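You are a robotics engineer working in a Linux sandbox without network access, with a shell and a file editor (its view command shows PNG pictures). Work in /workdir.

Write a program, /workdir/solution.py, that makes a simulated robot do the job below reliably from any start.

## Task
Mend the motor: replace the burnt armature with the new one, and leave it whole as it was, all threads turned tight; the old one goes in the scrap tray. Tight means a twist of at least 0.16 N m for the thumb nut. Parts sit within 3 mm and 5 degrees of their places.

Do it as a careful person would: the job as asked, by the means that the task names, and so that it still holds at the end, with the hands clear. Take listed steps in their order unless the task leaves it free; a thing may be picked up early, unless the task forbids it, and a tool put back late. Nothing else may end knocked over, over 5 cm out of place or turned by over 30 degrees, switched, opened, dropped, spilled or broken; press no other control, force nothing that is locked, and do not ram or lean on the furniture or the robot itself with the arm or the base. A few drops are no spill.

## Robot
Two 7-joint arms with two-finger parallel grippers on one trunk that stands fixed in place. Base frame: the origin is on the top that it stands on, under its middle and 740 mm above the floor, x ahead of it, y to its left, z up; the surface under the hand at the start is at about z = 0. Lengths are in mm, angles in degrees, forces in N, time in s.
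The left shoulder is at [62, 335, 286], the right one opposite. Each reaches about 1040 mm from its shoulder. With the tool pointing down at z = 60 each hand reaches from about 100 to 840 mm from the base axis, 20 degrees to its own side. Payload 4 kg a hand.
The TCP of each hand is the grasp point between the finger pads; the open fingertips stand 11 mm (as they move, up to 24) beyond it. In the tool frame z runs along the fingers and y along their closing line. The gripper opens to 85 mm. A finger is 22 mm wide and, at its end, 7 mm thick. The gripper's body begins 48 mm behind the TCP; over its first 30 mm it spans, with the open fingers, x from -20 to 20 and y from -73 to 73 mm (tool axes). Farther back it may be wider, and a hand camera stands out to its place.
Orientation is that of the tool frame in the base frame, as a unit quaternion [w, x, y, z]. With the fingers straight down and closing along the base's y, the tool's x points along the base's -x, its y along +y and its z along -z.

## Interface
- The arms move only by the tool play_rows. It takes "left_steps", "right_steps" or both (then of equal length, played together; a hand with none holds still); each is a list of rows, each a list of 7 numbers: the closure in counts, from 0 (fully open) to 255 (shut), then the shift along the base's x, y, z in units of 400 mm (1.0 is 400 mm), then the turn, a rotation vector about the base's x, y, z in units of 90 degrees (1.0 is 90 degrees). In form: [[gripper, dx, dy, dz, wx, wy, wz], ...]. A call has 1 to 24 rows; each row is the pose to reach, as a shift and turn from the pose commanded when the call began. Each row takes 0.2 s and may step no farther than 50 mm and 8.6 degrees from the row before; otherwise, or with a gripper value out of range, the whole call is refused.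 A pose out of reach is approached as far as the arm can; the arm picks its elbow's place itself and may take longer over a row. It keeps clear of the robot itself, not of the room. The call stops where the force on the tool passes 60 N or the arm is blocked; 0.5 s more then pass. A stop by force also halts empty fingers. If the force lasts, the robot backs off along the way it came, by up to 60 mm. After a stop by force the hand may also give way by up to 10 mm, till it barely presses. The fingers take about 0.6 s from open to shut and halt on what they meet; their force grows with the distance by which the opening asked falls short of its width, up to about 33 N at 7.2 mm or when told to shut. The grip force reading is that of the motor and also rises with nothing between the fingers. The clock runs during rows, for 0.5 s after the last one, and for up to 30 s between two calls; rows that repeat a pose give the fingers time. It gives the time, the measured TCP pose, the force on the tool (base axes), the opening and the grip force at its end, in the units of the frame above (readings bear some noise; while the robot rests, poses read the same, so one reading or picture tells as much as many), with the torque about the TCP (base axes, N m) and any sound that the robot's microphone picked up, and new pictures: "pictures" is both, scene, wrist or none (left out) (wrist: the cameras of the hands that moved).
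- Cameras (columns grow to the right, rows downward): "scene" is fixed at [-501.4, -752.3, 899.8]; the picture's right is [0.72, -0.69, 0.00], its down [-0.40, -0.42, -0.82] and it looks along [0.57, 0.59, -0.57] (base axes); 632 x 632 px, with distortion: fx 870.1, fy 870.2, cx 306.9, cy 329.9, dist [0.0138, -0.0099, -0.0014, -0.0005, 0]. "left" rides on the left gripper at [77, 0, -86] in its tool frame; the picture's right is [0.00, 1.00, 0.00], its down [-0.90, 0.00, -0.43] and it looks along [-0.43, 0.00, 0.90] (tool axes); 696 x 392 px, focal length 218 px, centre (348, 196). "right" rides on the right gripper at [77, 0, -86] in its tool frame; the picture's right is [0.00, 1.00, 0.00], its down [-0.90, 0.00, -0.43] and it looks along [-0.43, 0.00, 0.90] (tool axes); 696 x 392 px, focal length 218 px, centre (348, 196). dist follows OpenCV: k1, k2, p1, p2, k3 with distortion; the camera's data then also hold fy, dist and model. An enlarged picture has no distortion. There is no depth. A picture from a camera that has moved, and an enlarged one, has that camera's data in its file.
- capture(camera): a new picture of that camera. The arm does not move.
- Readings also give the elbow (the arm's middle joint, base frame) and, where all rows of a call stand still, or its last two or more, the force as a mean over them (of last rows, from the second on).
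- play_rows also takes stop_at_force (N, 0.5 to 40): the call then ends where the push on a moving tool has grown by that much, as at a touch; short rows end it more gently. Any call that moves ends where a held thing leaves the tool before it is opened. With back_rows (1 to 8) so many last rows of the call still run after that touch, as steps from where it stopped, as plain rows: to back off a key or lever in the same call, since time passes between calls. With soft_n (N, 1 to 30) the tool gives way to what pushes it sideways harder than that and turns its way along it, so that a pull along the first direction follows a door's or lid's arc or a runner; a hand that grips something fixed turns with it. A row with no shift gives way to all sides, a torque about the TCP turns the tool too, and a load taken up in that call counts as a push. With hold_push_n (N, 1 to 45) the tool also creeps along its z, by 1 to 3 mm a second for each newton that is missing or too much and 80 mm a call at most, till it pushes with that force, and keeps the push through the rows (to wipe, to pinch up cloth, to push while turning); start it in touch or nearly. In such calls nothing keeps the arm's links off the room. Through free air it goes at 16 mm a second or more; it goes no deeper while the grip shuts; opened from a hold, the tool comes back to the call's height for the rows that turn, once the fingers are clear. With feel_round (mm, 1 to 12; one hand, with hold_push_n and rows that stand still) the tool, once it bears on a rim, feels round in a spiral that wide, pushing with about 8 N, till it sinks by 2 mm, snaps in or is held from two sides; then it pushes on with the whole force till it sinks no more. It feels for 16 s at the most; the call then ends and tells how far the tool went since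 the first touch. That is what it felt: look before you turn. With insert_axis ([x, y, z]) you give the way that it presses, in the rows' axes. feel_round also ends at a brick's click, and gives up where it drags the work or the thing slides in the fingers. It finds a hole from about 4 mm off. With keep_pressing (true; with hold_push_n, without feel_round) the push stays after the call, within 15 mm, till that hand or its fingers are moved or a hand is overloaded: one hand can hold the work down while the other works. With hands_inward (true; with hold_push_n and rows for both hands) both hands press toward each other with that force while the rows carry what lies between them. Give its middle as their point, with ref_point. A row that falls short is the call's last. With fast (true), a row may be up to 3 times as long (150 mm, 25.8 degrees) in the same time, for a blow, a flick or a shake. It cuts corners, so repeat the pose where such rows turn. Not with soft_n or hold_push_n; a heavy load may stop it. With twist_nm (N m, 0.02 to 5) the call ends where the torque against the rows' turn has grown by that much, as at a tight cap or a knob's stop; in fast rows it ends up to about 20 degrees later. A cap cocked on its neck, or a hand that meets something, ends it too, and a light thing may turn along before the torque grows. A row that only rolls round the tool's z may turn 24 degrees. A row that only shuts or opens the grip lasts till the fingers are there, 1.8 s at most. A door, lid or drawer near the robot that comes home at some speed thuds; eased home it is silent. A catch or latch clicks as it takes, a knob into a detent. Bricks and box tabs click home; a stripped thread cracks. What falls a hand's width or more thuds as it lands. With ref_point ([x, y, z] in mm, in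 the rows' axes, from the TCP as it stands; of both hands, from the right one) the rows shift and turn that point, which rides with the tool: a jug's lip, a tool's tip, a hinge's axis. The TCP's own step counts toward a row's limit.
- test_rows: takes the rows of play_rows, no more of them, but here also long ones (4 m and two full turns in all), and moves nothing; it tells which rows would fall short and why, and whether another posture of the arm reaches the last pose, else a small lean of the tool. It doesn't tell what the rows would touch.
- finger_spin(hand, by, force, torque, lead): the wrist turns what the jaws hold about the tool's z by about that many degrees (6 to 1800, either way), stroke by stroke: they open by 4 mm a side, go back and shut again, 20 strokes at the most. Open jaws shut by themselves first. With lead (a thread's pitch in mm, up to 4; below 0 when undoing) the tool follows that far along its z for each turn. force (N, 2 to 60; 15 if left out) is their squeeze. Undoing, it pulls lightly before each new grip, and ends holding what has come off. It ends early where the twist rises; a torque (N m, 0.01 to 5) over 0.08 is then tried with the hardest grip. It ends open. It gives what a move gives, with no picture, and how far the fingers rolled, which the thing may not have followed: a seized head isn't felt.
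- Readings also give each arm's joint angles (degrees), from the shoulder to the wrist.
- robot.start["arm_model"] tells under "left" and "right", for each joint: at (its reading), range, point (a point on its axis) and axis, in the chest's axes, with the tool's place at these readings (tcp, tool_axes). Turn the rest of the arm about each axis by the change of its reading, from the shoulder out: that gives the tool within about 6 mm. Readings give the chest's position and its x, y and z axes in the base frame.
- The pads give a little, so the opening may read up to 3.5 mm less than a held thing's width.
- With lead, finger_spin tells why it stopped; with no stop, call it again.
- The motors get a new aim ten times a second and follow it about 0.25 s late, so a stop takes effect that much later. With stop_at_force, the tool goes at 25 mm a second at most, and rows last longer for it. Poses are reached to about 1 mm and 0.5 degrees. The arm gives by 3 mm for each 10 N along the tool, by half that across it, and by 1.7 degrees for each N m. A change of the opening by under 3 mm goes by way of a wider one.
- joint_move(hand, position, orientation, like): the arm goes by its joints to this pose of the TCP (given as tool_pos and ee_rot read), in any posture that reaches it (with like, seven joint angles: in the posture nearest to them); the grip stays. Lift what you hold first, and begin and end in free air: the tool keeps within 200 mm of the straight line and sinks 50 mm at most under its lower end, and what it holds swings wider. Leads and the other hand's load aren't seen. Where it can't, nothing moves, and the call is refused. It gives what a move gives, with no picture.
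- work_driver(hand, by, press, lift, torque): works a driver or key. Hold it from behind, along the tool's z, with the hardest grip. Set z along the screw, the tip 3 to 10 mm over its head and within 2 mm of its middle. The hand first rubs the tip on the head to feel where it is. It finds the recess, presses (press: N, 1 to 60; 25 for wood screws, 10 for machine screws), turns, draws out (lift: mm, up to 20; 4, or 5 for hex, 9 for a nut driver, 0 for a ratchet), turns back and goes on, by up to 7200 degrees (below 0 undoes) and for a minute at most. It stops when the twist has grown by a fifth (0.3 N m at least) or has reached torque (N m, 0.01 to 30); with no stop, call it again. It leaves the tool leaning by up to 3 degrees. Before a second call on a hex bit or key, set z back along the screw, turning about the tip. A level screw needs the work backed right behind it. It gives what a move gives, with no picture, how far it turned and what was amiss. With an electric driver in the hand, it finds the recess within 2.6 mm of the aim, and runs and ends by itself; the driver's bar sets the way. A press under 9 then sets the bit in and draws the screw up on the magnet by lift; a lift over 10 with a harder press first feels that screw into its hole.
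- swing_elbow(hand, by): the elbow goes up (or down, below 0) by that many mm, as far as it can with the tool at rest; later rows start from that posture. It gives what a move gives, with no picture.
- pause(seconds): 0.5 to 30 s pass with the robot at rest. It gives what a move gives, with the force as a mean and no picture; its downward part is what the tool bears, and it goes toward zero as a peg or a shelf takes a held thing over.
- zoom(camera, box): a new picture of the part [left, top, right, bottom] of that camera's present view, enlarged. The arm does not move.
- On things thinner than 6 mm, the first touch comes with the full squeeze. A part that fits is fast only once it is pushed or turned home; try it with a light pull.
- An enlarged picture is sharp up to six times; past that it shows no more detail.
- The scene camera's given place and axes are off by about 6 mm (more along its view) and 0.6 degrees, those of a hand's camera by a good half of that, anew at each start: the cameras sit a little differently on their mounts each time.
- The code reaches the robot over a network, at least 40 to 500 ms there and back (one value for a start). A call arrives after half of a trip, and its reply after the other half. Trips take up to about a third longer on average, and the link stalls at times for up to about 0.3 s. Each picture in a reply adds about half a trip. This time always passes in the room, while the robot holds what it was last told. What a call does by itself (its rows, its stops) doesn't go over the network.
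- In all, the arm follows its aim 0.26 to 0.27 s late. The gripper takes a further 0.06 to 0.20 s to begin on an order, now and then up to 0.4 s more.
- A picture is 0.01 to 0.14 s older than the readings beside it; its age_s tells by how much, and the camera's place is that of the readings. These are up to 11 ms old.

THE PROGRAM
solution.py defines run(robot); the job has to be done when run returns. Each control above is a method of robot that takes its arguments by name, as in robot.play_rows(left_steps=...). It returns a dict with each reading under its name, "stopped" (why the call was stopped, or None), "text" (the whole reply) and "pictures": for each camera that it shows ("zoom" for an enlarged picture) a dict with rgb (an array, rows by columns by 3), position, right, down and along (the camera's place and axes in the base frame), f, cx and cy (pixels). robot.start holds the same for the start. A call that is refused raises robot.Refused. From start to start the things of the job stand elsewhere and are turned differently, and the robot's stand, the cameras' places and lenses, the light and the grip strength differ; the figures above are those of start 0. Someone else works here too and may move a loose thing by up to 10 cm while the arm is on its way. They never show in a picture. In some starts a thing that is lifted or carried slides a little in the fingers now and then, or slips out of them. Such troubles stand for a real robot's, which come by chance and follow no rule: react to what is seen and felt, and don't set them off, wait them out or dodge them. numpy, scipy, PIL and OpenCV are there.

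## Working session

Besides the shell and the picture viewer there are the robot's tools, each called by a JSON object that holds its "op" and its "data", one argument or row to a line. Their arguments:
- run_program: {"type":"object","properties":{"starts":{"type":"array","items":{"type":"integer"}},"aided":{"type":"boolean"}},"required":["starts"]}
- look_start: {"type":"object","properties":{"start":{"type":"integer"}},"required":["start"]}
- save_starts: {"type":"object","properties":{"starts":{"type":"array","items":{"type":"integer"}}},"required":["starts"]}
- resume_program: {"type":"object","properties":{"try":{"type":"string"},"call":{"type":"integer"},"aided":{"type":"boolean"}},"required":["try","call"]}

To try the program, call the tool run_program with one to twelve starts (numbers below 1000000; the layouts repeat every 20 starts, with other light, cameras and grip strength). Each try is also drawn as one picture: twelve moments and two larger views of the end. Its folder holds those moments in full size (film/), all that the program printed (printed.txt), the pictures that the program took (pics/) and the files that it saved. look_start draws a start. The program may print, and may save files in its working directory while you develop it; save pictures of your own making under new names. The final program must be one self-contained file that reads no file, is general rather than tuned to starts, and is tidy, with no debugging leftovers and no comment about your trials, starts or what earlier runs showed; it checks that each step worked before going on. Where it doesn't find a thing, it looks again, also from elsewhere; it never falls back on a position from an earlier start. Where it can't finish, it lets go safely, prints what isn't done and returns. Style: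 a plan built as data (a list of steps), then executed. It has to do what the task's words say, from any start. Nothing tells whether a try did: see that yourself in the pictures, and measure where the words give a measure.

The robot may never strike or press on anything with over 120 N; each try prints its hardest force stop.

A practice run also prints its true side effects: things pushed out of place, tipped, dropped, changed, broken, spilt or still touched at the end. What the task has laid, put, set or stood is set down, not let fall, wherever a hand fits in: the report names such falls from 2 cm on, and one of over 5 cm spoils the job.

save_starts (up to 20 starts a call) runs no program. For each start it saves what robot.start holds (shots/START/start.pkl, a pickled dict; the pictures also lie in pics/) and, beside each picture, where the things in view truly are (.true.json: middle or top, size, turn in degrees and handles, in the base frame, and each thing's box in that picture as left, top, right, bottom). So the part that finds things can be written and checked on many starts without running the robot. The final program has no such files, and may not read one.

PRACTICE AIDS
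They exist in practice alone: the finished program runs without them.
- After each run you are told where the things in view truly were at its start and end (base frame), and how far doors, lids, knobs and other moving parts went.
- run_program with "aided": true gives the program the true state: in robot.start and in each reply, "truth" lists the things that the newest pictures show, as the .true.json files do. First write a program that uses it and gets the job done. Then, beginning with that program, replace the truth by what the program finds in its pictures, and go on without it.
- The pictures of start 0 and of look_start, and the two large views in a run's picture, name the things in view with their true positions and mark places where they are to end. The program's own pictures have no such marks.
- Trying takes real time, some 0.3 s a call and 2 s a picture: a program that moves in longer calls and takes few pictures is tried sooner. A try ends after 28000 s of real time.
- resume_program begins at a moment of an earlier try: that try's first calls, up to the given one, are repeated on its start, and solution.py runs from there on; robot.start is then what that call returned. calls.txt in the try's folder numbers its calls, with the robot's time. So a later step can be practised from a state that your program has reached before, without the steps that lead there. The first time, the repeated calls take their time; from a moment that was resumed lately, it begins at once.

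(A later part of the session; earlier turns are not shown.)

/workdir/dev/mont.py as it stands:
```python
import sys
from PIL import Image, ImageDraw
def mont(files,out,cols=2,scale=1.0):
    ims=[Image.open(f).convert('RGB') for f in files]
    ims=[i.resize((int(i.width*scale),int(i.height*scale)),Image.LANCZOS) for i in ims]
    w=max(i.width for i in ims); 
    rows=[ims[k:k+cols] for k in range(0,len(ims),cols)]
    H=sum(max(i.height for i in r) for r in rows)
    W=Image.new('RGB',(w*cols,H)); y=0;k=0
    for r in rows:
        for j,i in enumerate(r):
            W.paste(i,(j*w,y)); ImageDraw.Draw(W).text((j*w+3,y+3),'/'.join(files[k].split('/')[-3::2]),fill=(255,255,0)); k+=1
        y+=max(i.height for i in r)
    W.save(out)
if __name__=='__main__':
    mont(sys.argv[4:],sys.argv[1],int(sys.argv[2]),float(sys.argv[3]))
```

{"op": "resume_program", "data": {
  "try": "003_start1",
  "call": 19,
  "aided": true
}}

```text
start 1: the program ran to its end; ended at 300 s after 44 calls; force stops 0; side effects: mr nut2 is still touched; picture: runs/004_start1/film.png
truly, at the start (base frame, mm): new armature middle [227.0, -288.0, 59.0], turned -142.0 degrees; end bracket middle [200.0, -60.0, 129.0], turned -90.0 degrees; thumb nut middle [200.0, -24.0, 139.0], turned -90.0 degrees; thumb nut middle [200.0, -96.0, 139.0], turned -90.0 degrees; burnt armature middle [200.0, -60.0, 75.0], turned -90.0 degrees; scrap tray top [212.0, 68.0, 4.0], turned -77.0 degrees; motor leaflet middle [522.0, -180.0, 133.0], turned -87.0 degrees; wooden armature block middle [210.0, -215.0, 14.0], turned -90.0 degrees; drill motor middle [350.0, 305.0, 53.0], turned 90.0 degrees; planet carrier middle [270.0, 265.0, 28.0], turned 140.0 degrees; scrap tray middle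 [212.0, 68.0, 14.0], turned -77.0 degrees
truly, at the end (base frame, mm): new armature middle [227.0, -288.0, 59.0], turned -142.0 degrees; end bracket middle [200.0, -60.0, 129.0], turned -90.0 degrees; thumb nut middle [200.0, -24.0, 139.0], turned -90.0 degrees; thumb nut middle [200.0, -97.0, 178.0], turned -165.0 degrees; burnt armature middle [200.0, -60.0, 75.0], turned -90.0 degrees; scrap tray top [212.0, 68.0, 4.0], turned -77.0 degrees; scrap tray middle [212.0, 68.0, 14.0], turned -77.0 degrees; wooden armature block middle [210.0, -215.0, 14.0], turned -90.0 degrees; planet carrier middle [270.0, 265.0, 28.0], turned 140.0 degrees; planet carrier middle [190.0, 265.0, 28.0], turned 115.0 degrees; drill motor middle [350.0, 305.0, 53.0], turned 90.0 degrees; wooden parts board middle [270.0, 305.0, 28.0], turned -90.0 degrees; motor leaflet middle [522.0, -180.0, 133.0], turned -87.0 degrees; thrust washer middle [270.0, 345.0, 27.0], turned 90.0 degrees
0.5
0 -0.3 [200.2 -95.7 199.5] [0.002, -0.002, 1.0, -0.002] 261.4
0 -0.3 [200.2 -95.7 199.5] [0.002, -0.002, 1.0, -0.002] 262.4
0 1 [201.  -96.4 199.5] [0.002, -0.002, 1.0, -0.001] 263.3
0 -1 [200.2 -95.9 199.4] [0.002, -0.002, 1.0, -0.002] 264.2
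1 0.3 [200.2 -95.9 199.3] [0.002, -0.002, 1.0, -0.002] 265.1
1 0.3 [199.4 -95.4 200.2] [0.002, -0.002, 1.0, -0.002] 266.0
1 0.3 [199.4 -95.5 200.1] [0.002, -0.002, 1.0, -0.002] 266.9
1 0.3 [199.4 -95.5 200.1] [0.002, -0.002, 1.0, -0.002] 267.9
1 -0.3 [199.4 -95.5 200.1] [0.002, -0.002, 1.0, -0.002] 268.8
1 -0.3 [199.4 -95.5 200.1] [0.002, -0.002, 1.0, -0.002] 269.7
1 -0.3 [199.4 -95.5 200.1] [0.002, -0.002, 1.0, -0.002] 270.6
1 -0.3 [199.3 -96.2 199.4] [0.002, -0.002, 1.0, -0.001] 271.6
1 -0.3 [199.3 -96.3 199.5] [0.002, -0.002, 1.0, -0.002] 272.5
1 1 [199.8 -95.5 199.4] [0.002, -0.002, 1.0, -0.002] 273.4
1 -1 [199.4 -96.3 200. ] [0.002, -0.002, 1.0, -0.002] 274.3
2 0.3 [199.3 -95.9 199.8] [0.002, -0.002, 1.0, -0.002] 275.2
2 0.3 [199.5 -95.9 200.7] [0.002, -0.002, 1.0, -0.001] 276.2
2 0.3 [199.4 -95.9 200.7] [0.002, -0.002, 1.0, -0.002] 277.1
2 0.3 [199.4 -95.9 200.7] [0.002, -0.002, 1.0, -0.002] 278.0
2 -0.3 [199.4 -95.9 200.7] [0.002, -0.002, 1.0, -0.002] 278.9
2 -0.3 [199.4 -95.9 200.7] [0.002, -0.002, 1.0, -0.002] 279.8
2 -0.3 [199.4 -95.9 200.7] [0.002, -0.002, 1.0, -0.002] 280.7
2 -0.3 [199.2 -96.  199.4] [0.002, -0.002, 1.0, -0.002] 281.6
2 -0.3 [199.3 -96.  199.5] [0.002, -0.002, 1.0, -0.002] 282.6
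2 1 [200.3 -96.8 200.4] [0.002, -0.002, 1.0, -0.001] 283.5
2 -1 [199.3 -96.2 199.1] [0.002, -0.002, 1.0, -0.002] 284.4
 t 287.1 pos [199.4, -96.2, 199.1] q [0.002, -0.002, 1.0, -0.002] F [-0.9, 0.3, -0.6] T [0.0, 0.07, -0.03] gap 23.3 gf 41.0 J [-7.2, 29.3, -90.4, 123.5, 34.0, 61.6, 79.1] stop None
 t 289.3 pos [199.5, -96.7, 199.3] q [0.002, -0.002, 1.0, -0.001] F [0.4, -1.1, -0.2] T [-0.01, 0.03, 0.0] gap 23.3 gf 40.3 J [4.0, 9.8, -61.3, 123.8, 11.2, 52.0, 108.3] stop None
[127.4, -332.0, 701.3]
 t 291.0 pos [329.0, 100.5, 300.2] q [0.001, 0.0, 1.0, 0.0] F [-0.1, 0.2, 0.0] T [0.02, 0.0, 0.02] gap 85.0 gf 0.1 J [23.7, 8.2, -19.1, 99.5, 2.9, 72.7, 136.5] stop None
 t 294.1 pos [250.8, 39.8, 209.6] q [0.0, 0.708, -0.706, 0.0] F [0.5, -0.1, -1.0] T [0.01, 0.0, 0.06] gap 85.0 gf 0.0 J [44.6, 12.8, -14.2, 112.1, 3.8, 55.5, 29.1] stop None
 t 299.6 pos [250.1, 40.2, 210.4] q [0.001, 0.708, 0.706, 0.003] F [0.3, -0.2, -0.3] T [-0.01, 0.0, 0.0] gap 85.0 gf 0.0 J [68.7, 11.8, 14.3, 112.9, -3.2, 55.6, -142.8] stop None
```

```bash
cd /workdir; p=runs/004_start1; head -14 $p/printed.txt | cut -c1-220; ls $p/pics/*.png;  python3 dev/mont.py /tmp/a.png 3 0.8 $(ls $p/pics/*zoom.png | tail -3) $(ls $p/pics/*_right.png | tail -1) $(ls $p/pics/*_left.png | tail -2)
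```

```text
 t 248.0 pos [200.8, -95.5, 201.6] q [0.013, 0.907, -0.42, 0.01] F [-0.2, -0.5, -0.3] T [0.0, -0.01, 0.01] gap 23.3 gf 40.8 J [6.7, 61.6, -113.8, 122.2, 52.7, 94.3, 174.4] stop None
['time: 248.0', "right joints allow a turn about the tool's z of: [360.0, -20.0]"]
 t 249.9 pos [199.5, -96.1, 200.5] q [-0.001, -0.707, 0.707, -0.002] F [0.4, 0.6, 0.1] T [0.0, 0.02, -0.02] gap 23.3 gf 41.2 J [0.6, 53.1, -108.2, 123.3, 49.8, 83.2, 142.6] stop None
 t 253.3 pos [200.3, -95.9, 199.9] q [0.002, -0.001, 1.0, -0.002] F [0.3, -0.1, 0.1] T [-0.02, 0.0, 0.02] gap 23.3 gf 40.5 J [-7.3, 29.3, -90.4, 123.3, 34.0, 61.8, 79.1] stop None
0 0.3 [200.3 -95.7 199.8] [0.002, -0.002, 1.0, -0.002] 255.0
0 0.3 [200.3 -95.7 199.9] [0.002, -0.002, 1.0, -0.002] 255.9
0 0.3 [200.3 -95.8 199.9] [0.002, -0.002, 1.0, -0.002] 256.8
0 0.3 [200.9 -96.4 199.7] [0.002, -0.002, 1.0, -0.002] 257.8
0 -0.3 [200.9 -96.3 199.7] [0.002, -0.002, 1.0, -0.002] 258.7
0 -0.3 [200.9 -96.3 199.7] [0.002, -0.002, 1.0, -0.002] 259.6
0 -0.3 [200.2 -95.7 199.5] [0.002, -0.002, 1.0, -0.002] 260.5
0 -0.3 [200.2 -95.7 199.5] [0.002, -0.002, 1.0, -0.002] 261.4
0 -0.3 [200.2 -95.7 199.5] [0.002, -0.002, 1.0, -0.002] 262.4
0 1 [201.  -96.4 199.5] [0.002, -0.002, 1.0, -0.001] 263.3
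runs/004_start1/pics/028_right.png
runs/004_start1/pics/028_scene.png
runs/004_start1/pics/029_right.png
runs/004_start1/pics/029_scene.png
runs/004_start1/pics/030_zoom.png
runs/004_start1/pics/031_zoom.png
runs/004_start1/pics/070_left.png
runs/004_start1/pics/071_left.png
runs/004_start1/pics/073_zoom.png
```

View /tmp/a.png

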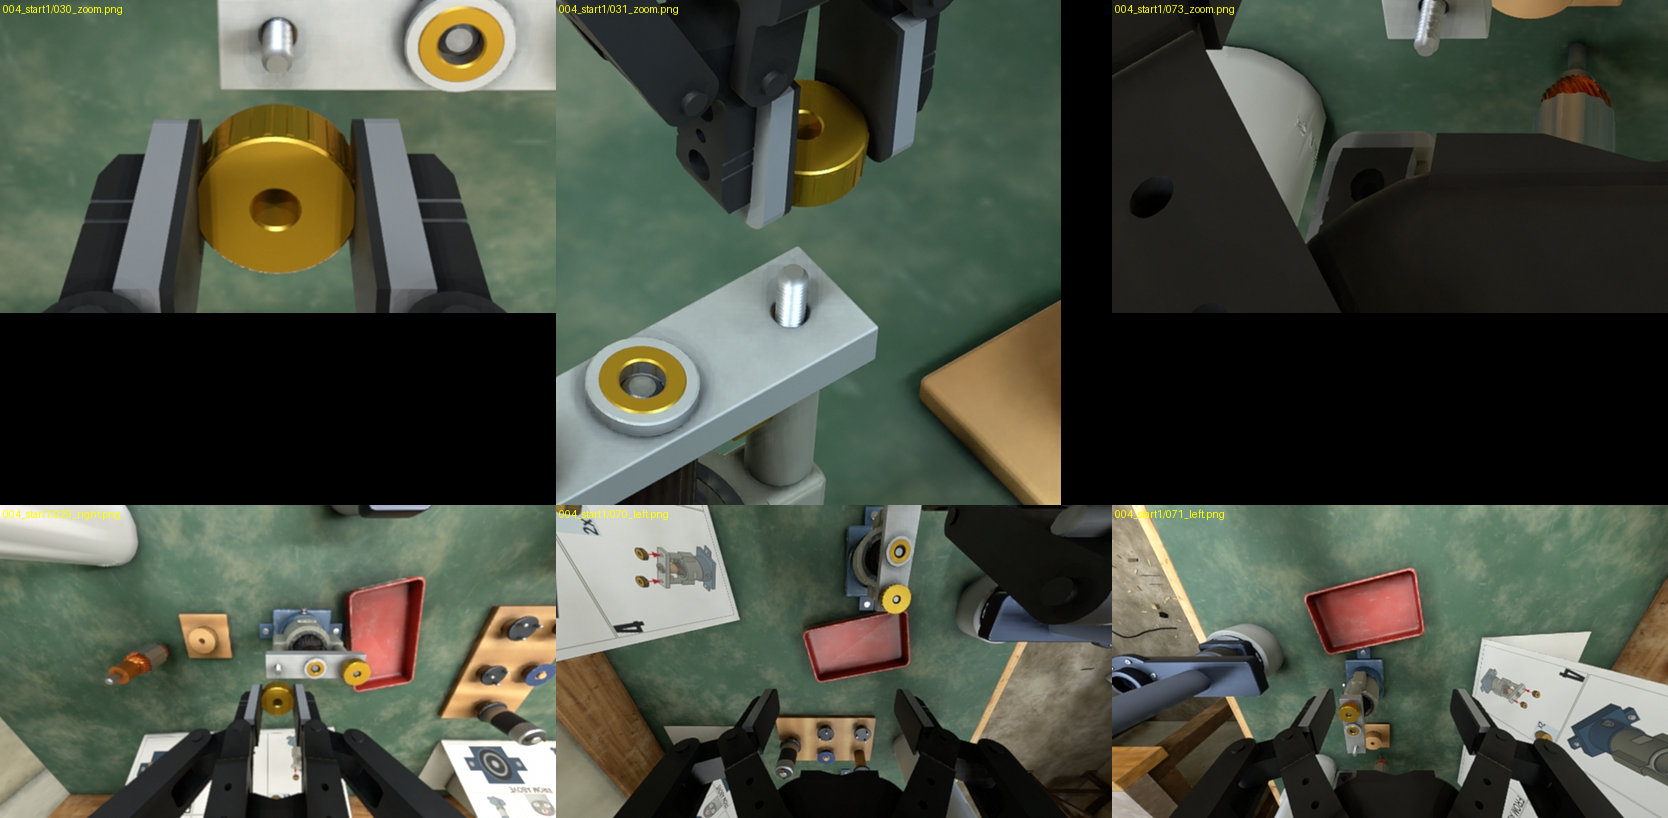

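```bash
cd /workdir; cat > dev/base.py <<'EOF'
import numpy as np, cv2, pickle, time
from scipy.spatial.transform import Rotation as Rot

def quat_rot(q): return Rot.from_quat([q[1],q[2],q[3],q[0]])
DOWN = Rot.from_matrix([[-1,0,0],[0,1,0],[0,0,-1]])
def down(yaw=0., tilt=0.):
    return Rot.from_euler('z',yaw,degrees=True)*Rot.from_euler('y',tilt,degrees=True)*DOWN
def counts(gap): return float(np.clip(255*(1-gap/85.),0,255))

class Hand:
    def __init__(s, robot, side, grip=0):
        s.robot=robot; s.side=side; s.r=robot.start; s.grip=grip; s.sync()
    def sync(s): s.cp=s.pos; s.cr=s.rot
    @property
    def pos(s): return np.array(s.r[s.side+'_tool_pos'],float)
    @property
    def rot(s): return quat_rot(s.r[s.side+'_ee_rot'])
    @property
    def J(s): return np.array(s.r[s.side+'_joint angles'])
    @property
    def gap(s): return s.r[s.side+'_finger_gap']
    def play(s, rows, **k):
        s.r=s.robot.play_rows(**{s.side+'_steps':[[float(x) for x in r] for r in rows]},**k)
        l=np.array(rows[-1],float); s.grip=l[0]
        if s.r['stopped'] or 'hold_push_n' in k or 'soft_n' in k or 'out of reach' in s.r['text']: s.sync()
        else:
            s.cp=s.cp+l[1:4]*400; s.cr=Rot.from_rotvec(np.radians(l[4:]*90))*s.cr
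        return s.r
    def move(s,pos=None,rot=None,grip=None,step=40,turn=8,hold=0,**k):
        if grip is not None: s.grip=grip
        d=np.zeros(3) if pos is None else np.array(pos,float)-s.cp
        w=np.zeros(3) if rot is None else np.degrees((rot*s.cr.inv()).as_rotvec())
        n=max(1,int(np.ceil(max(np.linalg.norm(d)/step,np.linalg.norm(w)/turn))))
        if n+hold>24:
            f=20/n
            s.play([[s.grip,*(d*f*i/20/400),*(w*f*i/20/90)] for i in range(1,21)],**{a:b for a,b in k.items() if a!='pictures'})
            if s.r['stopped']: return s.r
            return s.move(pos,rot,grip,step,turn,hold,**k)
        rows=[[s.grip,*(d*i/n/400),*(w*i/n/90)] for i in range(1,n+1)]
        rows+=[rows[-1]]*hold
        return s.play(rows,**k)
    def show(s,tag=''):
        r=s.r;h=s.side
        ex=[l for l in r['text'].split('\n') if not l.startswith(('left_','right_','chest','time','stopped'))]
        print(tag,'t',r['time'],'pos',r[h+'_tool_pos'],'q',r[h+'_ee_rot'],'F',r.get(h+'_mean force',r[h+'_contact_force']),'T',r[h+'_torque'],'gap',r[h+'_finger_gap'],'gf',r[h+'_gripper_force'],'J',np.round(s.J).astype(int).tolist(),'stop',r['stopped'],ex or '')

def project(p,P):
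    P=np.asarray(P,float)-np.asarray(p['position'])
    z=P@np.asarray(p['along'])
    return np.stack([p['cx']+p['f']*(P@np.asarray(p['right']))/z,p['cy']+p.get('fy',p['f'])*(P@np.asarray(p['down']))/z],-1)
def zoom_at(robot,cam,pic,P,half):
    u,v=project(pic,P)
    return robot.zoom(camera=cam,box=[int(u-half),int(v-half),int(u+half),int(v+half)])
def truth(r,names=('thumb nut',)):
    for x in r.get('truth',[]):
        if x['name'] in names: print('   T',[v for k,v in x.items() if k not in('box','size')])
EOF
cat dev/base.py > solution.py; cat >> solution.py <<'EOF'

def run(robot):
    R=Hand(robot,'right',255)
    sc=robot.capture(camera='scene')['pictures']['scene']
    R.move(R.pos+[0,0,30],step=10); R.show()
    R.move([300,-60,200],down(90)); R.r=robot.swing_elbow(hand='right',by=300); R.show()
    R.move([300,-60,45],down(90)); R.show()
    R.move([300,-60,20],down(90),step=2,stop_at_force=3,pictures='wrist'); R.show('touch'); truth(R.r)
    R.move(grip=130); R.show()
    R.move([300,-60,200],down(90),pictures='wrist'); truth(R.r)
    R.move([200,-24,200],down(30)); R.show()
    R.move([200,-24,160],down(30),step=10,grip=counts(34)); R.show()
    z=160
    for i in range(12):
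        n=8; a=22.5; dz=n*a/360
        rows=[[255,0,0,0,0,0,0]]
        rows+=[[255,0,0,dz*k/n/400,0,0,a*k/90] for k in range(1,n+1)]
        R.play(rows); R.show('turn %d'%i)
        if i>=9: 
            z0=R.cp.copy()
            R.move(z0+[0,0,3],step=1,stop_at_force=4); R.show('pull')
            if not R.r['stopped']: break
            R.move(z0)
        g=counts(34)
        rows=[[g,0,0,0,0,0,0]]+[[g,0,0,0,0,0,-a*k/90] for k in range(1,n+1)]
        R.play(rows,pictures='wrist'); R.show('back'); truth(R.r)
    R.move(R.pos+[0,0,30],step=5,stop_at_force=6,pictures='wrist'); R.show(); truth(R.r)
EOF
```

```text
(no output)
```

{"op": "resume_program", "data": {
  "try": "003_start1",
  "call": 19,
  "aided": true
}}

```text
start 1: the program ran to its end; ended at 354 s after 41 calls; force stops 0; side effects: none; picture: runs/005_start1/film.png
truly, at the start (base frame, mm): new armature middle [227.0, -288.0, 59.0], turned -142.0 degrees; end bracket middle [200.0, -60.0, 129.0], turned -90.0 degrees; thumb nut middle [200.0, -24.0, 139.0], turned -90.0 degrees; thumb nut middle [200.0, -96.0, 139.0], turned -90.0 degrees; burnt armature middle [200.0, -60.0, 75.0], turned -90.0 degrees; scrap tray top [212.0, 68.0, 4.0], turned -77.0 degrees; motor leaflet middle [522.0, -180.0, 133.0], turned -87.0 degrees; wooden armature block middle [210.0, -215.0, 14.0], turned -90.0 degrees; drill motor middle [350.0, 305.0, 53.0], turned 90.0 degrees; planet carrier middle [270.0, 265.0, 28.0], turned 140.0 degrees; scrap tray middle [212.0, 68.0, 14.0], turned -77.0 degrees
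truly, at the end (base frame, mm): new armature middle [227.0, -288.0, 59.0], turned -142.0 degrees; end bracket middle [200.0, -60.0, 129.0], turned -90.0 degrees; thumb nut middle [200.0, -24.0, 145.0], turned -156.0 degrees; thumb nut middle [300.0, -60.0, 7.0], turned -75.0 degrees; burnt armature middle [200.0, -60.0, 75.0], turned -90.0 degrees; scrap tray top [212.0, 68.0, 4.0], turned -77.0 degrees; scrap tray middle [212.0, 68.0, 14.0], turned -77.0 degrees; wooden armature block middle [210.0, -215.0, 14.0], turned -90.0 degrees; planet carrier middle [190.0, 265.0, 28.0], turned 115.0 degrees; planet carrier middle [270.0, 265.0, 28.0], turned 140.0 degrees; motor leaflet middle [522.0, -180.0, 133.0], turned -87.0 degrees; wooden parts board middle [270.0, 305.0, 28.0], turned -90.0 degrees; drill motor middle [350.0, 305.0, 53.0], turned 90.0 degrees; thrust washer middle [270.0, 345.0, 27.0], turned 90.0 degrees
24.0, 144.0], -156.0, 0, [137.0, 151.0]]
   T ['thumb nut', [300.0, -60.0, 7.0], -75.0, 0, [0.0, 14.0]]
turn 10 t 336.6 pos [201.7, -24.9, 165.6] q [-0.001, 0.956, -0.294, 0.001] F [3.4, -8.0, -0.6] T [0.04, -0.19, 0.02] gap 24.0 gf 40.8 J [26, 86, -124, 118, 68, 118, 175] stop None ["right joints allow a turn about the tool's z of: [360.0, 0.0]"]
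pull t 337.9 pos [201.8, -25.0, 165.6] q [-0.002, 0.957, -0.291, 0.0] F [-5.7, -2.1, 0.0] T [-0.05, 0.03, 0.02] gap 24.0 gf 41.0 J [26, 86, -124, 118, 68, 118, 176] stop stopped in row 3 (right hand): the force on the tool changed by as much as was asked; the commanded pose now lies on the row's line, as far along as the tool got ["right joints allow a turn about the tool's z of: [360.0, 0.0]"]
back t 342.7 pos [200.6, -23.7, 165.2] q [-0.003, 0.291, 0.957, 0.0] F [-0.3, 0.8, -0.7] T [0.03, 0.04, -0.04] gap 33.4 gf 0.1 J [57, 16, -10, 118, 3, 46, 78] stop None ["right joints allow a turn about the tool's z of: [310.0, -180.0]"]
   T ['thumb nut', [200.0, -24.0, 144.0], 24.0, 0, [137.0, 151.0]]
   T ['thumb nut', [300.0, -60.0, 7.0], -75.0, 0, [0.0, 14.0]]
turn 11 t 346.2 pos [199.8, -24.0, 165.9] q [-0.002, 0.957, -0.29, 0.001] F [-2.2, -0.9, -0.7] T [0.01, 0.01, -0.02] gap 24.0 gf 40.9 J [27, 86, -125, 118, 68, 118, 175] stop None ["right joints allow a turn about the tool's z of: [360.0, 0.0]"]
pull t 347.7 pos [199.8, -24.1, 165.9] q [-0.004, 0.958, -0.286, 0.0] F [-3.5, -0.8, -0.3] T [0.03, -0.02, 0.03] gap 24.0 gf 40.8 J [27, 86, -125, 118, 68, 118, 176] stop stopped in row 3 (right hand): the force on the tool changed by as much as was asked; the commanded pose now lies on the row's line, as far along as the tool got ["right joints allow a turn about the tool's z of: [360.0, 0.0]"]
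back t 351.8 pos [200.7, -23.5, 166.3] q [-0.003, 0.295, 0.956, -0.004] F [0.2, 0.0, 0.4] T [-0.02, 0.01, 0.02] gap 33.3 gf 0.1 J [57, 16, -10, 118, 3, 47, 77] stop None ["right joints allow a turn about the tool's z of: [310.0, -180.0]"]
   T ['thumb nut', [200.0, -24.0, 145.0], -156.0, 0, [138.0, 152.0]]
   T ['thumb nut', [300.0, -60.0, 7.0], -75.0, 0, [0.0, 14.0]]
 t 354.1 pos [200.9, -22.9, 197.0] q [-0.003, 0.292, 0.957, -0.003] F [-0.1, 0.3, 0.4] T [-0.03, 0.04, 0.02] gap 33.3 gf 0.1 J [56, 13, -10, 115, 2, 53, 78] stop None ["right joints allow a turn about the tool's z of: [270.0, -170.0]"]
   T ['thumb nut', [200.0, -24.0, 145.0], -156.0, 0, [138.0, 152.0]]
   T ['thumb nut', [300.0, -60.0, 7.0], -75.0, 0, [0.0, 14.0]]
```

```bash
cd /workdir; p=$(ls -d runs/* | tail -1); cat $p/printed.txt | cut -c1-260
```

```text
 t 248.4 pos [200.1, -95.8, 201.7] q [0.013, 0.907, -0.42, 0.01] F [-0.2, -0.5, -0.3] T [0.0, -0.01, 0.01] gap 23.3 gf 40.8 J [7, 62, -114, 122, 53, 94, 174] stop None ["right joints allow a turn about the tool's z of: [360.0, -20.0]"]
 t 252.1 pos [300.6, -59.9, 200.2] q [0.002, -0.706, 0.708, -0.002] F [0.3, 0.1, -0.5] T [0.03, 0.0, 0.01] gap 23.3 gf 40.9 J [-4, 42, -84, 110, 45, 72, 174] stop None ['right hand out of reach, approached as far as the arm can: row 1']
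 t 253.6 pos [299.8, -60.5, 44.1] q [-0.002, 0.707, -0.707, 0.002] F [0.2, -0.1, -0.5] T [-0.03, -0.03, 0.0] gap 23.3 gf 41.0 J [5, 59, -70, 121, 70, 59, 155] stop None ["right joints allow a turn about the tool's z of: [360.0, -20.0]"]
touch t 256.3 pos [300.3, -60.1, 28.5] q [-0.001, 0.707, -0.707, 0.002] F [-0.5, -0.7, 0.4] T [0.02, 0.01, 0.01] gap 23.3 gf 40.7 J [6, 60, -68, 121, 72, 58, 153] stop stopped in row 10 (right hand): the force on the tool changed by as much as was asked; the c
   T ['thumb nut', [200.0, -24.0, 139.0], -90.0, 0, [132.0, 146.0]]
   T ['thumb nut', [300.0, -60.0, 7.0], -75.0, 2, [0.0, 15.0]]
 t 257.6 pos [300.3, -60.1, 28.5] q [-0.001, 0.707, -0.707, 0.002] F [-0.04, -0.05, 0.18] T [-0.01, -0.01, 0.0] gap 41.3 gf 0.0 J [6, 60, -68, 121, 72, 58, 153] stop None ["right joints allow a turn about the tool's z of: [360.0, -20.0]"]
   T ['thumb nut', [200.0, -24.0, 139.0], -90.0, 0, [132.0, 146.0]]
   T ['thumb nut', [300.0, -60.0, 7.0], -75.0, 0, [0.0, 14.0]]
 t 261.8 pos [199.8, -23.0, 200.1] q [-0.002, -0.259, 0.966, 0.0] F [0.4, 0.5, -0.5] T [-0.02, 0.02, 0.0] gap 41.3 gf 0.1 J [12, 31, -76, 113, 34, 63, 107] stop None ["right joints allow a turn about the tool's z of: [320.0, -110.0]"]
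 t 263.3 pos [199.1, -23.2, 160.0] q [-0.002, -0.259, 0.966, 0.0] F [-0.3, -0.4, -0.5] T [-0.02, 0.02, 0.0] gap 34.6 gf 0.0 J [16, 34, -71, 117, 39, 57, 103] stop None ["right joints allow a turn about the tool's z of: [360.0, -110.0]"]
turn 0 t 266.6 pos [200.2, -23.9, 160.2] q [-0.001, 0.957, -0.291, 0.003] F [1.5, -2.0, 0.6] T [0.02, -0.03, -0.04] gap 23.8 gf 41.3 J [27, 86, -124, 118, 69, 118, 175] stop None ['right hand out of reach, approached as far as the arm can: row 7 (row 7: joint 
back t 269.8 pos [199.5, -23.7, 160.8] q [-0.001, 0.291, 0.957, 0.0] F [-0.4, 0.4, 0.1] T [-0.02, 0.01, 0.01] gap 33.6 gf 0.0 J [57, 16, -10, 119, 4, 45, 77] stop None ["right joints allow a turn about the tool's z of: [310.0, -180.0]"]
   T ['thumb nut', [200.0, -24.0, 139.0], 26.0, 0, [132.0, 146.0]]
   T ['thumb nut', [300.0, -60.0, 7.0], -75.0, 0, [0.0, 14.0]]
turn 1 t 273.2 pos [200.8, -24.4, 161.4] q [-0.002, 0.957, -0.291, 0.001] F [3.7, -0.2, 3.0] T [-0.13, 0.03, 0.0] gap 24.2 gf 40.8 J [26, 86, -124, 118, 69, 117, 175] stop None ["right joints allow a turn about the tool's z of: [360.0, 0.0]"]
back t 276.5 pos [198.4, -23.7, 161.0] q [-0.001, 0.292, 0.956, 0.001] F [-0.6, -0.4, -0.2] T [0.04, -0.07, -0.03] gap 33.9 gf 0.0 J [57, 16, -10, 119, 4, 45, 77] stop None ["right joints allow a turn about the tool's z of: [310.0, -180.0]"]
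   T ['thumb nut', [200.0, -24.0, 140.0], -154.0, 0, [133.0, 147.0]]
   T ['thumb nut', [300.0, -60.0, 7.0], -75.0, 0, [0.0, 14.0]]
turn 2 t 279.8 pos [200.1, -24.2, 161.6] q [-0.001, 0.957, -0.29, 0.001] F [-0.7, -2.8, 0.0] T [0.1, -0.06, 0.01] gap 23.9 gf 40.9 J [26, 86, -124, 118, 69, 117, 176] stop None ["right joints allow a turn about the tool's z of: [360.0, 0.0]"]
back t 283.1 pos [199.1, -24.1, 161.5] q [-0.001, 0.292, 0.957, -0.001] F [0.9, 0.1, 0.3] T [-0.02, 0.02, 0.01] gap 33.6 gf 0.0 J [57, 16, -10, 119, 4, 46, 77] stop None ["right joints allow a turn about the tool's z of: [310.0, -180.0]"]
   T ['thumb nut', [200.0, -24.0, 140.0], 26.0, 0, [133.0, 147.0]]
   T ['thumb nut', [300.0, -60.0, 7.0], -75.0, 0, [0.0, 14.0]]
turn 3 t 286.4 pos [200.2, -24.3, 162.5] q [-0.002, 0.957, -0.291, 0.002] F [-0.5, -2.3, 1.7] T [0.14, -0.07, -0.01] gap 24.2 gf 41.2 J [26, 86, -124, 118, 69, 117, 175] stop None ["right joints allow a turn about the tool's z of: [360.0, 0.0]"]
back t 289.9 pos [199.5, -23.8, 162.3] q [-0.001, 0.294, 0.956, 0.003] F [-0.1, -0.1, -0.2] T [0.0, 0.02, -0.01] gap 33.2 gf 0.1 J [57, 16, -10, 119, 4, 45, 77] stop None ["right joints allow a turn about the tool's z of: [310.0, -180.0]"]
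   T ['thumb nut', [200.0, -24.0, 141.0], -154.0, 0, [134.0, 148.0]]
   T ['thumb nut', [300.0, -60.0, 7.0], -75.0, 0, [0.0, 14.0]]
turn 4 t 293.2 pos [200.9, -24.5, 162.9] q [-0.002, 0.957, -0.291, 0.001] F [2.1, 1.4, 2.1] T [0.18, -0.11, -0.01] gap 23.8 gf 40.7 J [26, 86, -124, 118, 69, 118, 175] stop None ["right joints allow a turn about the tool's z of: [360.0, 0.0]"]
back t 296.5 pos [198.8, -23.7, 162.7] q [-0.003, 0.291, 0.957, 0.0] F [-0.1, 0.1, 0.1] T [-0.01, -0.05, -0.01] gap 33.7 gf 0.0 J [57, 16, -9, 119, 3, 46, 78] stop None ["right joints allow a turn about the tool's z of: [310.0, -180.0]"]
   T ['thumb nut', [200.0, -24.0, 141.0], 26.0, 0, [134.0, 148.0]]
   T ['thumb nut', [300.0, -60.0, 7.0], -75.0, 0, [0.0, 14.0]]
turn 5 t 300.0 pos [199.9, -24.0, 163.4] q [-0.003, 0.956, -0.292, 0.004] F [2.8, 1.8, 1.5] T [0.11, -0.13, -0.03] gap 24.1 gf 40.2 J [27, 85, -124, 118, 69, 117, 175] stop None ["right joints allow a turn about the tool's z of: [360.0, 0.0]"]
back t 303.2 pos [198.8, -23.5, 162.9] q [-0.002, 0.292, 0.956, -0.001] F [0.4, 0.6, -0.7] T [0.05, 0.01, 0.03] gap 33.5 gf 0.1 J [57, 16, -10, 118, 4, 46, 77] stop None ["right joints allow a turn about the tool's z of: [310.0, -180.0]"]
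   T ['thumb nut', [200.0, -24.0, 142.0], -154.0, 0, [135.0, 149.0]]
   T ['thumb nut', [300.0, -60.0, 7.0], -75.0, 0, [0.0, 14.0]]
turn 6 t 306.6 pos [200.9, -24.7, 163.6] q [-0.001, 0.956, -0.292, 0.002] F [-2.0, -6.2, 1.5] T [-0.13, 0.0, -0.04] gap 23.6 gf 40.3 J [26, 86, -124, 118, 68, 118, 175] stop None ["right joints allow a turn about the tool's z of: [360.0, 0.0]"]
back t 310.3 pos [199.0, -23.8, 162.7] q [-0.002, 0.293, 0.956, 0.0] F [-0.6, -0.8, 0.0] T [0.0, -0.02, 0.04] gap 33.8 gf 0.1 J [57, 16, -10, 119, 3, 46, 77] stop None ["right joints allow a turn about the tool's z of: [310.0, -180.0]"]
   T ['thumb nut', [200.0, -24.0, 142.0], 25.0, 0, [135.0, 149.0]]
   T ['thumb nut', [300.0, -60.0, 7.0], -75.0, 0, [0.0, 14.0]]
turn 7 t 313.6 pos [200.6, -24.3, 163.5] q [-0.001, 0.957, -0.291, 0.001] F [-1.9, -1.1, -0.3] T [-0.08, -0.01, -0.04] gap 24.1 gf 40.1 J [26, 86, -124, 118, 68, 118, 175] stop None ["right joints allow a turn about the tool's z of: [360.0, 0.0]"]
back t 316.9 pos [198.9, -23.6, 163.4] q [-0.002, 0.292, 0.956, 0.0] F [0.2, -0.4, -0.3] T [0.0, -0.01, -0.01] gap 33.8 gf 0.2 J [57, 16, -10, 118, 3, 46, 77] stop None ["right joints allow a turn about the tool's z of: [310.0, -180.0]"]
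   T ['thumb nut', [200.0, -24.0, 143.0], -155.0, 0, [136.0, 150.0]]
   T ['thumb nut', [300.0, -60.0, 7.0], -75.0, 0, [0.0, 14.0]]
turn 8 t 320.4 pos [200.8, -24.7, 164.2] q [-0.002, 0.957, -0.292, 0.0] F [-0.6, -1.8, 0.2] T [0.0, 0.06, -0.02] gap 24.0 gf 40.9 J [26, 86, -124, 118, 68, 118, 175] stop None ["right joints allow a turn about the tool's z of: [360.0, 0.0]"]
back t 323.7 pos [198.9, -23.6, 164.5] q [-0.002, 0.293, 0.956, 0.0] F [-0.3, -0.7, -0.2] T [-0.03, 0.02, -0.01] gap 33.6 gf 0.1 J [58, 16, -9, 118, 3, 46, 77] stop None ["right joints allow a turn about the tool's z of: [310.0, -180.0]"]
   T ['thumb nut', [200.0, -24.0, 143.0], 25.0, 0, [136.0, 150.0]]
   T ['thumb nut', [300.0, -60.0, 7.0], -75.0, 0, [0.0, 14.0]]
turn 9 t 327.0 pos [200.9, -24.5, 164.8] q [-0.002, 0.956, -0.292, 0.001] F [3.5, 0.5, -1.0] T [-0.06, -0.07, -0.01] gap 23.9 gf 41.0 J [26, 86, -124, 118, 68, 118, 175] stop None ["right joints allow a turn about the tool's z of: [360.0, 0.0]"]
pull t 328.5 pos [200.9, -24.4, 164.8] q [-0.001, 0.956, -0.292, 0.001] F [2.0, -1.6, -0.3] T [-0.04, 0.02, 0.03] gap 23.9 gf 40.6 J [26, 86, -124, 118, 68, 118, 175] stop stopped in row 3 (right hand): the force on the tool changed by as much as was asked; th
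back t 333.1 pos [198.0, -22.9, 164.8] q [-0.001, 0.293, 0.956, 0.002] F [0.1, -1.5, -0.4] T [0.01, 0.01, 0.0] gap 33.3 gf 0.2 J [57, 15, -10, 119, 3, 46, 77] stop None ["right joints allow a turn about the tool's z of: [310.0, -180.0]"]
   T ['thumb nut', [200.0, -24.0, 144.0], -156.0, 0, [137.0, 151.0]]
   T ['thumb nut', [300.0, -60.0, 7.0], -75.0, 0, [0.0, 14.0]]
turn 10 t 336.6 pos [201.7, -24.9, 165.6] q [-0.001, 0.956, -0.294, 0.001] F [3.4, -8.0, -0.6] T [0.04, -0.19, 0.02] gap 24.0 gf 40.8 J [26, 86, -124, 118, 68, 118, 175] stop None ["right joints allow a turn about the tool's z of: [360.0, 0.0]"]
pull t 337.9 pos [201.8, -25.0, 165.6] q [-0.002, 0.957, -0.291, 0.0] F [-5.7, -2.1, 0.0] T [-0.05, 0.03, 0.02] gap 24.0 gf 41.0 J [26, 86, -124, 118, 68, 118, 176] stop stopped in row 3 (right hand): the force on the tool changed by as much as was asked; the 
back t 342.7 pos [200.6, -23.7, 165.2] q [-0.003, 0.291, 0.957, 0.0] F [-0.3, 0.8, -0.7] T [0.03, 0.04, -0.04] gap 33.4 gf 0.1 J [57, 16, -10, 118, 3, 46, 78] stop None ["right joints allow a turn about the tool's z of: [310.0, -180.0]"]
   T ['thumb nut', [200.0, -24.0, 144.0], 24.0, 0, [137.0, 151.0]]
   T ['thumb nut', [300.0, -60.0, 7.0], -75.0, 0, [0.0, 14.0]]
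turn 11 t 346.2 pos [199.8, -24.0, 165.9] q [-0.002, 0.957, -0.29, 0.001] F [-2.2, -0.9, -0.7] T [0.01, 0.01, -0.02] gap 24.0 gf 40.9 J [27, 86, -125, 118, 68, 118, 175] stop None ["right joints allow a turn about the tool's z of: [360.0, 0.0]"]
pull t 347.7 pos [199.8, -24.1, 165.9] q [-0.004, 0.958, -0.286, 0.0] F [-3.5, -0.8, -0.3] T [0.03, -0.02, 0.03] gap 24.0 gf 40.8 J [27, 86, -125, 118, 68, 118, 176] stop stopped in row 3 (right hand): the force on the tool changed by as much as was asked; the
back t 351.8 pos [200.7, -23.5, 166.3] q [-0.003, 0.295, 0.956, -0.004] F [0.2, 0.0, 0.4] T [-0.02, 0.01, 0.02] gap 33.3 gf 0.1 J [57, 16, -10, 118, 3, 47, 77] stop None ["right joints allow a turn about the tool's z of: [310.0, -180.0]"]
   T ['thumb nut', [200.0, -24.0, 145.0], -156.0, 0, [138.0, 152.0]]
   T ['thumb nut', [300.0, -60.0, 7.0], -75.0, 0, [0.0, 14.0]]
 t 354.1 pos [200.9, -22.9, 197.0] q [-0.003, 0.292, 0.957, -0.003] F [-0.1, 0.3, 0.4] T [-0.03, 0.04, 0.02] gap 33.3 gf 0.1 J [56, 13, -10, 115, 2, 53, 78] stop None ["right joints allow a turn about the tool's z of: [270.0, -170.0]"]
   T ['thumb nut', [200.0, -24.0, 145.0], -156.0, 0, [138.0, 152.0]]
   T ['thumb nut', [300.0, -60.0, 7.0], -75.0, 0, [0.0, 14.0]]
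```

```bash
cd /workdir; tail -2 runs/005_start1/calls.txt; cat dev/base.py > solution.py; cat >> solution.py <<'EOF'

def run(robot):
    R=Hand(robot,'right',counts(34))
    sc=robot.capture(camera='scene')['pictures']['scene']
    R.move([200,-24,166],down(0),step=10); 
    R.move(grip=255)
    R.move([200,-24,176],step=2,stop_at_force=8); R.show('pull')
    if R.r['stopped']: return
    R.move([200,-24,200]); R.move([300,-10,200]); R.move([300,-10,40]); R.move([300,-10,20],step=2,stop_at_force=3); R.show('touch')
    R.move(grip=130); R.move([300,-10,200]); 
    R.move([200,-60,200],down(-90),grip=counts(45),pictures='wrist'); R.show()
    zoom_at(robot,'right',R.r['pictures']['right'],[200,-60,132],75)
    R.move([200,-60,147],down(-90),step=10); R.move(grip=255,pictures='wrist'); R.show('grip')
    R.move([200,-60,165],step=2,stop_at_force=15); R.show('lift')
    R.move([200,-60,200],pictures='wrist'); R.show(); truth(R.r,['end bracket'])
    zoom_at(robot,'right',R.r['pictures']['right'],[200,-60,185],100)
    zoom_at(robot,'scene',sc,[200,-60,140],60)
    R.move([300,-150,200]); R.move([300,-150,40]); R.move([300,-150,20],step=2,stop_at_force=3); R.show('touch')
    R.move(grip=counts(45)); R.move([300,-150,200],pictures='wrist'); truth(R.r,['end bracket'])
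    R.move([200,-60,175],down(-90),pictures='wrist')
    zoom_at(robot,'right',R.r['pictures']['right'],[200,-60,125],75)
    zoom_at(robot,'scene',sc,[200,-60,110],50)
    R.move([200,-60,175],down(0),pictures='wrist')
    zoom_at(robot,'right',R.r['pictures']['right'],[200,-60,125],75)
    R.move([200,-60,175],down(-90))
    R.move([200,-60,128],down(-90),step=10,stop_at_force=8); R.show(); R.move(grip=255,pictures='wrist'); R.show('grip')
    zoom_at(robot,'scene',sc,[200,-60,110],50)
    R.move([200,-60,160],step=3,stop_at_force=15); R.show('lift')
    R.move([200,-60,290],step=10,stop_at_force=15,pictures='wrist'); R.show('lift'); truth(R.r,['burnt armature'])
    zoom_at(robot,'right',R.r['pictures']['right'],[200,-60,250],100)
    zoom_at(robot,'scene',sc,[200,-60,90],60)
    zoom_at(robot,'scene',sc,[200,-60,230],60)
    R.move([200,17,290],pictures='wrist')
    zoom_at(robot,'right',R.r['pictures']['right'],[200,-60,60],35)
    R.move([200,-137,290],pictures='wrist')
    zoom_at(robot,'right',R.r['pictures']['right'],[200,-60,60],35)
EOF
```

```text
59 351.8 s play_rows
60 354.1 s play_rows
```

{"op": "resume_program", "data": {
  "try": "005_start1",
  "call": 60,
  "aided": true
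}}

```text
start 1: the program ran to its end; ended at 359 s after 4 calls; force stops 0; side effects: mr nut1 is still touched; picture: runs/006_start1/film.png
truly, at the start (base frame, mm): new armature middle [227.0, -288.0, 59.0], turned -142.0 degrees; end bracket middle [200.0, -60.0, 129.0], turned -90.0 degrees; thumb nut middle [200.0, -24.0, 139.0], turned -90.0 degrees; thumb nut middle [200.0, -96.0, 139.0], turned -90.0 degrees; burnt armature middle [200.0, -60.0, 75.0], turned -90.0 degrees; scrap tray top [212.0, 68.0, 4.0], turned -77.0 degrees; motor leaflet middle [522.0, -180.0, 133.0], turned -87.0 degrees; wooden armature block middle [210.0, -215.0, 14.0], turned -90.0 degrees; drill motor middle [350.0, 305.0, 53.0], turned 90.0 degrees; planet carrier middle [270.0, 265.0, 28.0], turned 140.0 degrees; scrap tray middle [212.0, 68.0, 14.0], turned -77.0 degrees
truly, at the end (base frame, mm): new armature middle [227.0, -288.0, 59.0], turned -142.0 degrees; end bracket middle [200.0, -60.0, 129.0], turned -90.0 degrees; thumb nut middle [200.0, -24.0, 145.0], turned -157.0 degrees; thumb nut middle [300.0, -60.0, 7.0], turned -75.0 degrees; burnt armature middle [200.0, -60.0, 75.0], turned -90.0 degrees; scrap tray top [212.0, 68.0, 4.0], turned -77.0 degrees; scrap tray middle [212.0, 68.0, 14.0], turned -77.0 degrees; wooden armature block middle [210.0, -215.0, 14.0], turned -90.0 degrees; planet carrier middle [190.0, 265.0, 28.0], turned 115.0 degrees; planet carrier middle [270.0, 265.0, 28.0], turned 140.0 degrees; motor leaflet middle [522.0, -180.0, 133.0], turned -87.0 degrees; wooden parts board middle [270.0, 305.0, 28.0], turned -90.0 degrees; drill motor middle [350.0, 305.0, 53.0], turned 90.0 degrees; thrust washer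 middle [270.0, 345.0, 27.0], turned 90.0 degrees
pull t 358.7 pos [200.5, -24.0, 166.0] q [-0.001, -0.002, 1.0, 0.002] F [0.2, 1.0, -0.7] T [0.06, 0.01, -0.01] gap 23.7 gf 40.7 J [51, 16, -17, 118, 6, 46, 108] stop stopped in row 4 (right hand): the force on the tool changed by as much as was asked; the commanded pose now lies on the row's line, as far along as the tool got ["right joints allow a turn about the tool's z of: [340.0, -140.0]"]
```

```bash
cd /workdir; python3 - <<'EOF'
s=open('solution.py').read()
s=s.replace("""    R.move([200,-24,166],down(0),step=10); 
    R.move(grip=255)
""","""    R.move([200,-24,166],down(-170),step=10,turn=8); 
    R.move(grip=255)
    R.move([200,-24,166.5],down(-50),turn=22); R.move([200,-24,167],down(50),turn=22); R.show('turned')
""").replace("R.move([200,-24,166],down(-170),step=10,turn=8); ","R.move([200,-24,190],down(-80),turn=22);R.move([200,-24,190],down(-170),turn=22);R.move([200,-24,166],down(-170),step=10)")
open('solution.py','w').write(s)
EOF
```

```text
(no output)
```

{"op": "resume_program", "data": {
  "try": "005_start1",
  "call": 60,
  "aided": true
}}

```text
start 1: the program crashed; ended at 355 s after 2 calls; force stops 0; side effects: none; picture: runs/007_start1/film.png
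truly, at the start (base frame, mm): new armature middle [227.0, -288.0, 59.0], turned -142.0 degrees; end bracket middle [200.0, -60.0, 129.0], turned -90.0 degrees; thumb nut middle [200.0, -24.0, 139.0], turned -90.0 degrees; thumb nut middle [200.0, -96.0, 139.0], turned -90.0 degrees; burnt armature middle [200.0, -60.0, 75.0], turned -90.0 degrees; scrap tray top [212.0, 68.0, 4.0], turned -77.0 degrees; motor leaflet middle [522.0, -180.0, 133.0], turned -87.0 degrees; wooden armature block middle [210.0, -215.0, 14.0], turned -90.0 degrees; drill motor middle [350.0, 305.0, 53.0], turned 90.0 degrees; planet carrier middle [270.0, 265.0, 28.0], turned 140.0 degrees; scrap tray middle [212.0, 68.0, 14.0], turned -77.0 degrees
truly, at the end (base frame, mm): new armature middle [227.0, -288.0, 59.0], turned -142.0 degrees; end bracket middle [200.0, -60.0, 129.0], turned -90.0 degrees; thumb nut middle [200.0, -24.0, 145.0], turned -156.0 degrees; thumb nut middle [300.0, -60.0, 7.0], turned -75.0 degrees; burnt armature middle [200.0, -60.0, 75.0], turned -90.0 degrees; scrap tray top [212.0, 68.0, 4.0], turned -77.0 degrees; scrap tray middle [212.0, 68.0, 14.0], turned -77.0 degrees; wooden armature block middle [210.0, -215.0, 14.0], turned -90.0 degrees; planet carrier middle [190.0, 265.0, 28.0], turned 115.0 degrees; planet carrier middle [270.0, 265.0, 28.0], turned 140.0 degrees; motor leaflet middle [522.0, -180.0, 133.0], turned -87.0 degrees; wooden parts board middle [270.0, 305.0, 28.0], turned -90.0 degrees; drill motor middle [350.0, 305.0, 53.0], turned 90.0 degrees; thrust washer middle [270.0, 345.0, 27.0], turned 90.0 degrees
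Traceback (most recent call last):
  File "solution.py", line 61, in run
    R.move([200,-24,190],down(-80),turn=22);R.move([200,-24,190],down(-170),turn=22);R.move([200,-24,166],down(-170),step=10)
    ~~~~~~^^^^^^^^^^^^^^^^^^^^^^^^^^^^^^^^^
  File "solution.py", line 41, in move
    return s.play(rows,**k)
           ~~~~~~^^^^^^^^^^
  File "solution.py", line 23, in play
    s.r=s.robot.play_rows(**{s.side+'_steps':[[float(x) for x in r] for r in rows]},**k)
        ~~~~~~~~~~~~~~~~~^^^^^^^^^^^^^^^^^^^^^^^^^^^^^^^^^^^^^^^^^^^^^^^^^^^^^^^^^^^^^^^
Refused: row 1 steps farther than a row can; nothing moved
```

```bash
cd /workdir; p=$(ls -d runs/* | tail -1); cat $p/printed.txt | cut -c1-170; ls $p/pics/*zoom.png; python3 dev/mont.py /tmp/a.png 3 0.9 $(ls $p/pics/*zoom.png)
```

```text
Traceback (most recent call last):
  File "solution.py", line 61, in run
    R.move([200,-24,190],down(-80),turn=22);R.move([200,-24,190],down(-170),turn=22);R.move([200,-24,166],down(-170),step=10)
    ~~~~~~^^^^^^^^^^^^^^^^^^^^^^^^^^^^^^^^^
  File "solution.py", line 41, in move
    return s.play(rows,**k)
           ~~~~~~^^^^^^^^^^
  File "solution.py", line 23, in play
    s.r=s.robot.play_rows(**{s.side+'_steps':[[float(x) for x in r] for r in rows]},**k)
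        ~~~~~~~~~~~~~~~~~^^^^^^^^^^^^^^^^^^^^^^^^^^^^^^^^^^^^^^^^^^^^^^^^^^^^^^^^^^^^^^^
Refused: row 1 steps farther than a row can; nothing movedls: cannot access 'runs/007_start1/pics/*zoom.png': No such file or directory
ls: cannot access 'runs/007_start1/pics/*zoom.png': No such file or directory
Traceback (most recent call last):
  File "/workdir/dev/mont.py", line 16, in <module>
    mont(sys.argv[4:],sys.argv[1],int(sys.argv[2]),float(sys.argv[3]))
    ~~~~^^^^^^^^^^^^^^^^^^^^^^^^^^^^^^^^^^^^^^^^^^^^^^^^^^^^^^^^^^^^^^
  File "/workdir/dev/mont.py", line 6, in mont
    w=max(i.width for i in ims);
ValueError: max() iterable argument is empty
```

View /tmp/a.png

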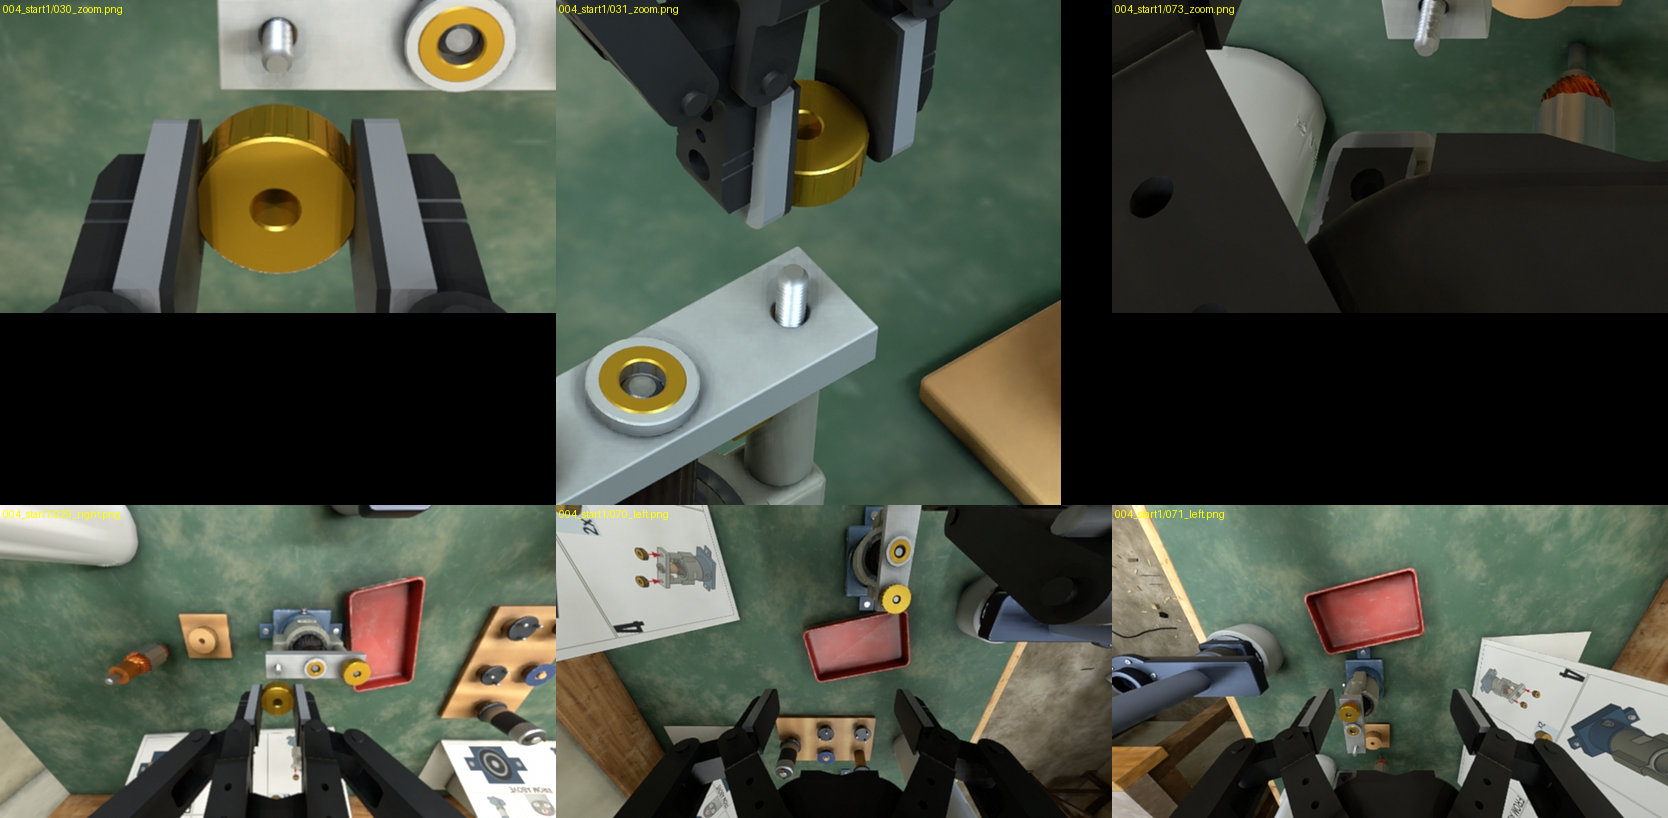

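```bash
cd /workdir; sed -i 's/,turn=22//g' solution.py; rm /tmp/a.png
```

```text
(no output)
```

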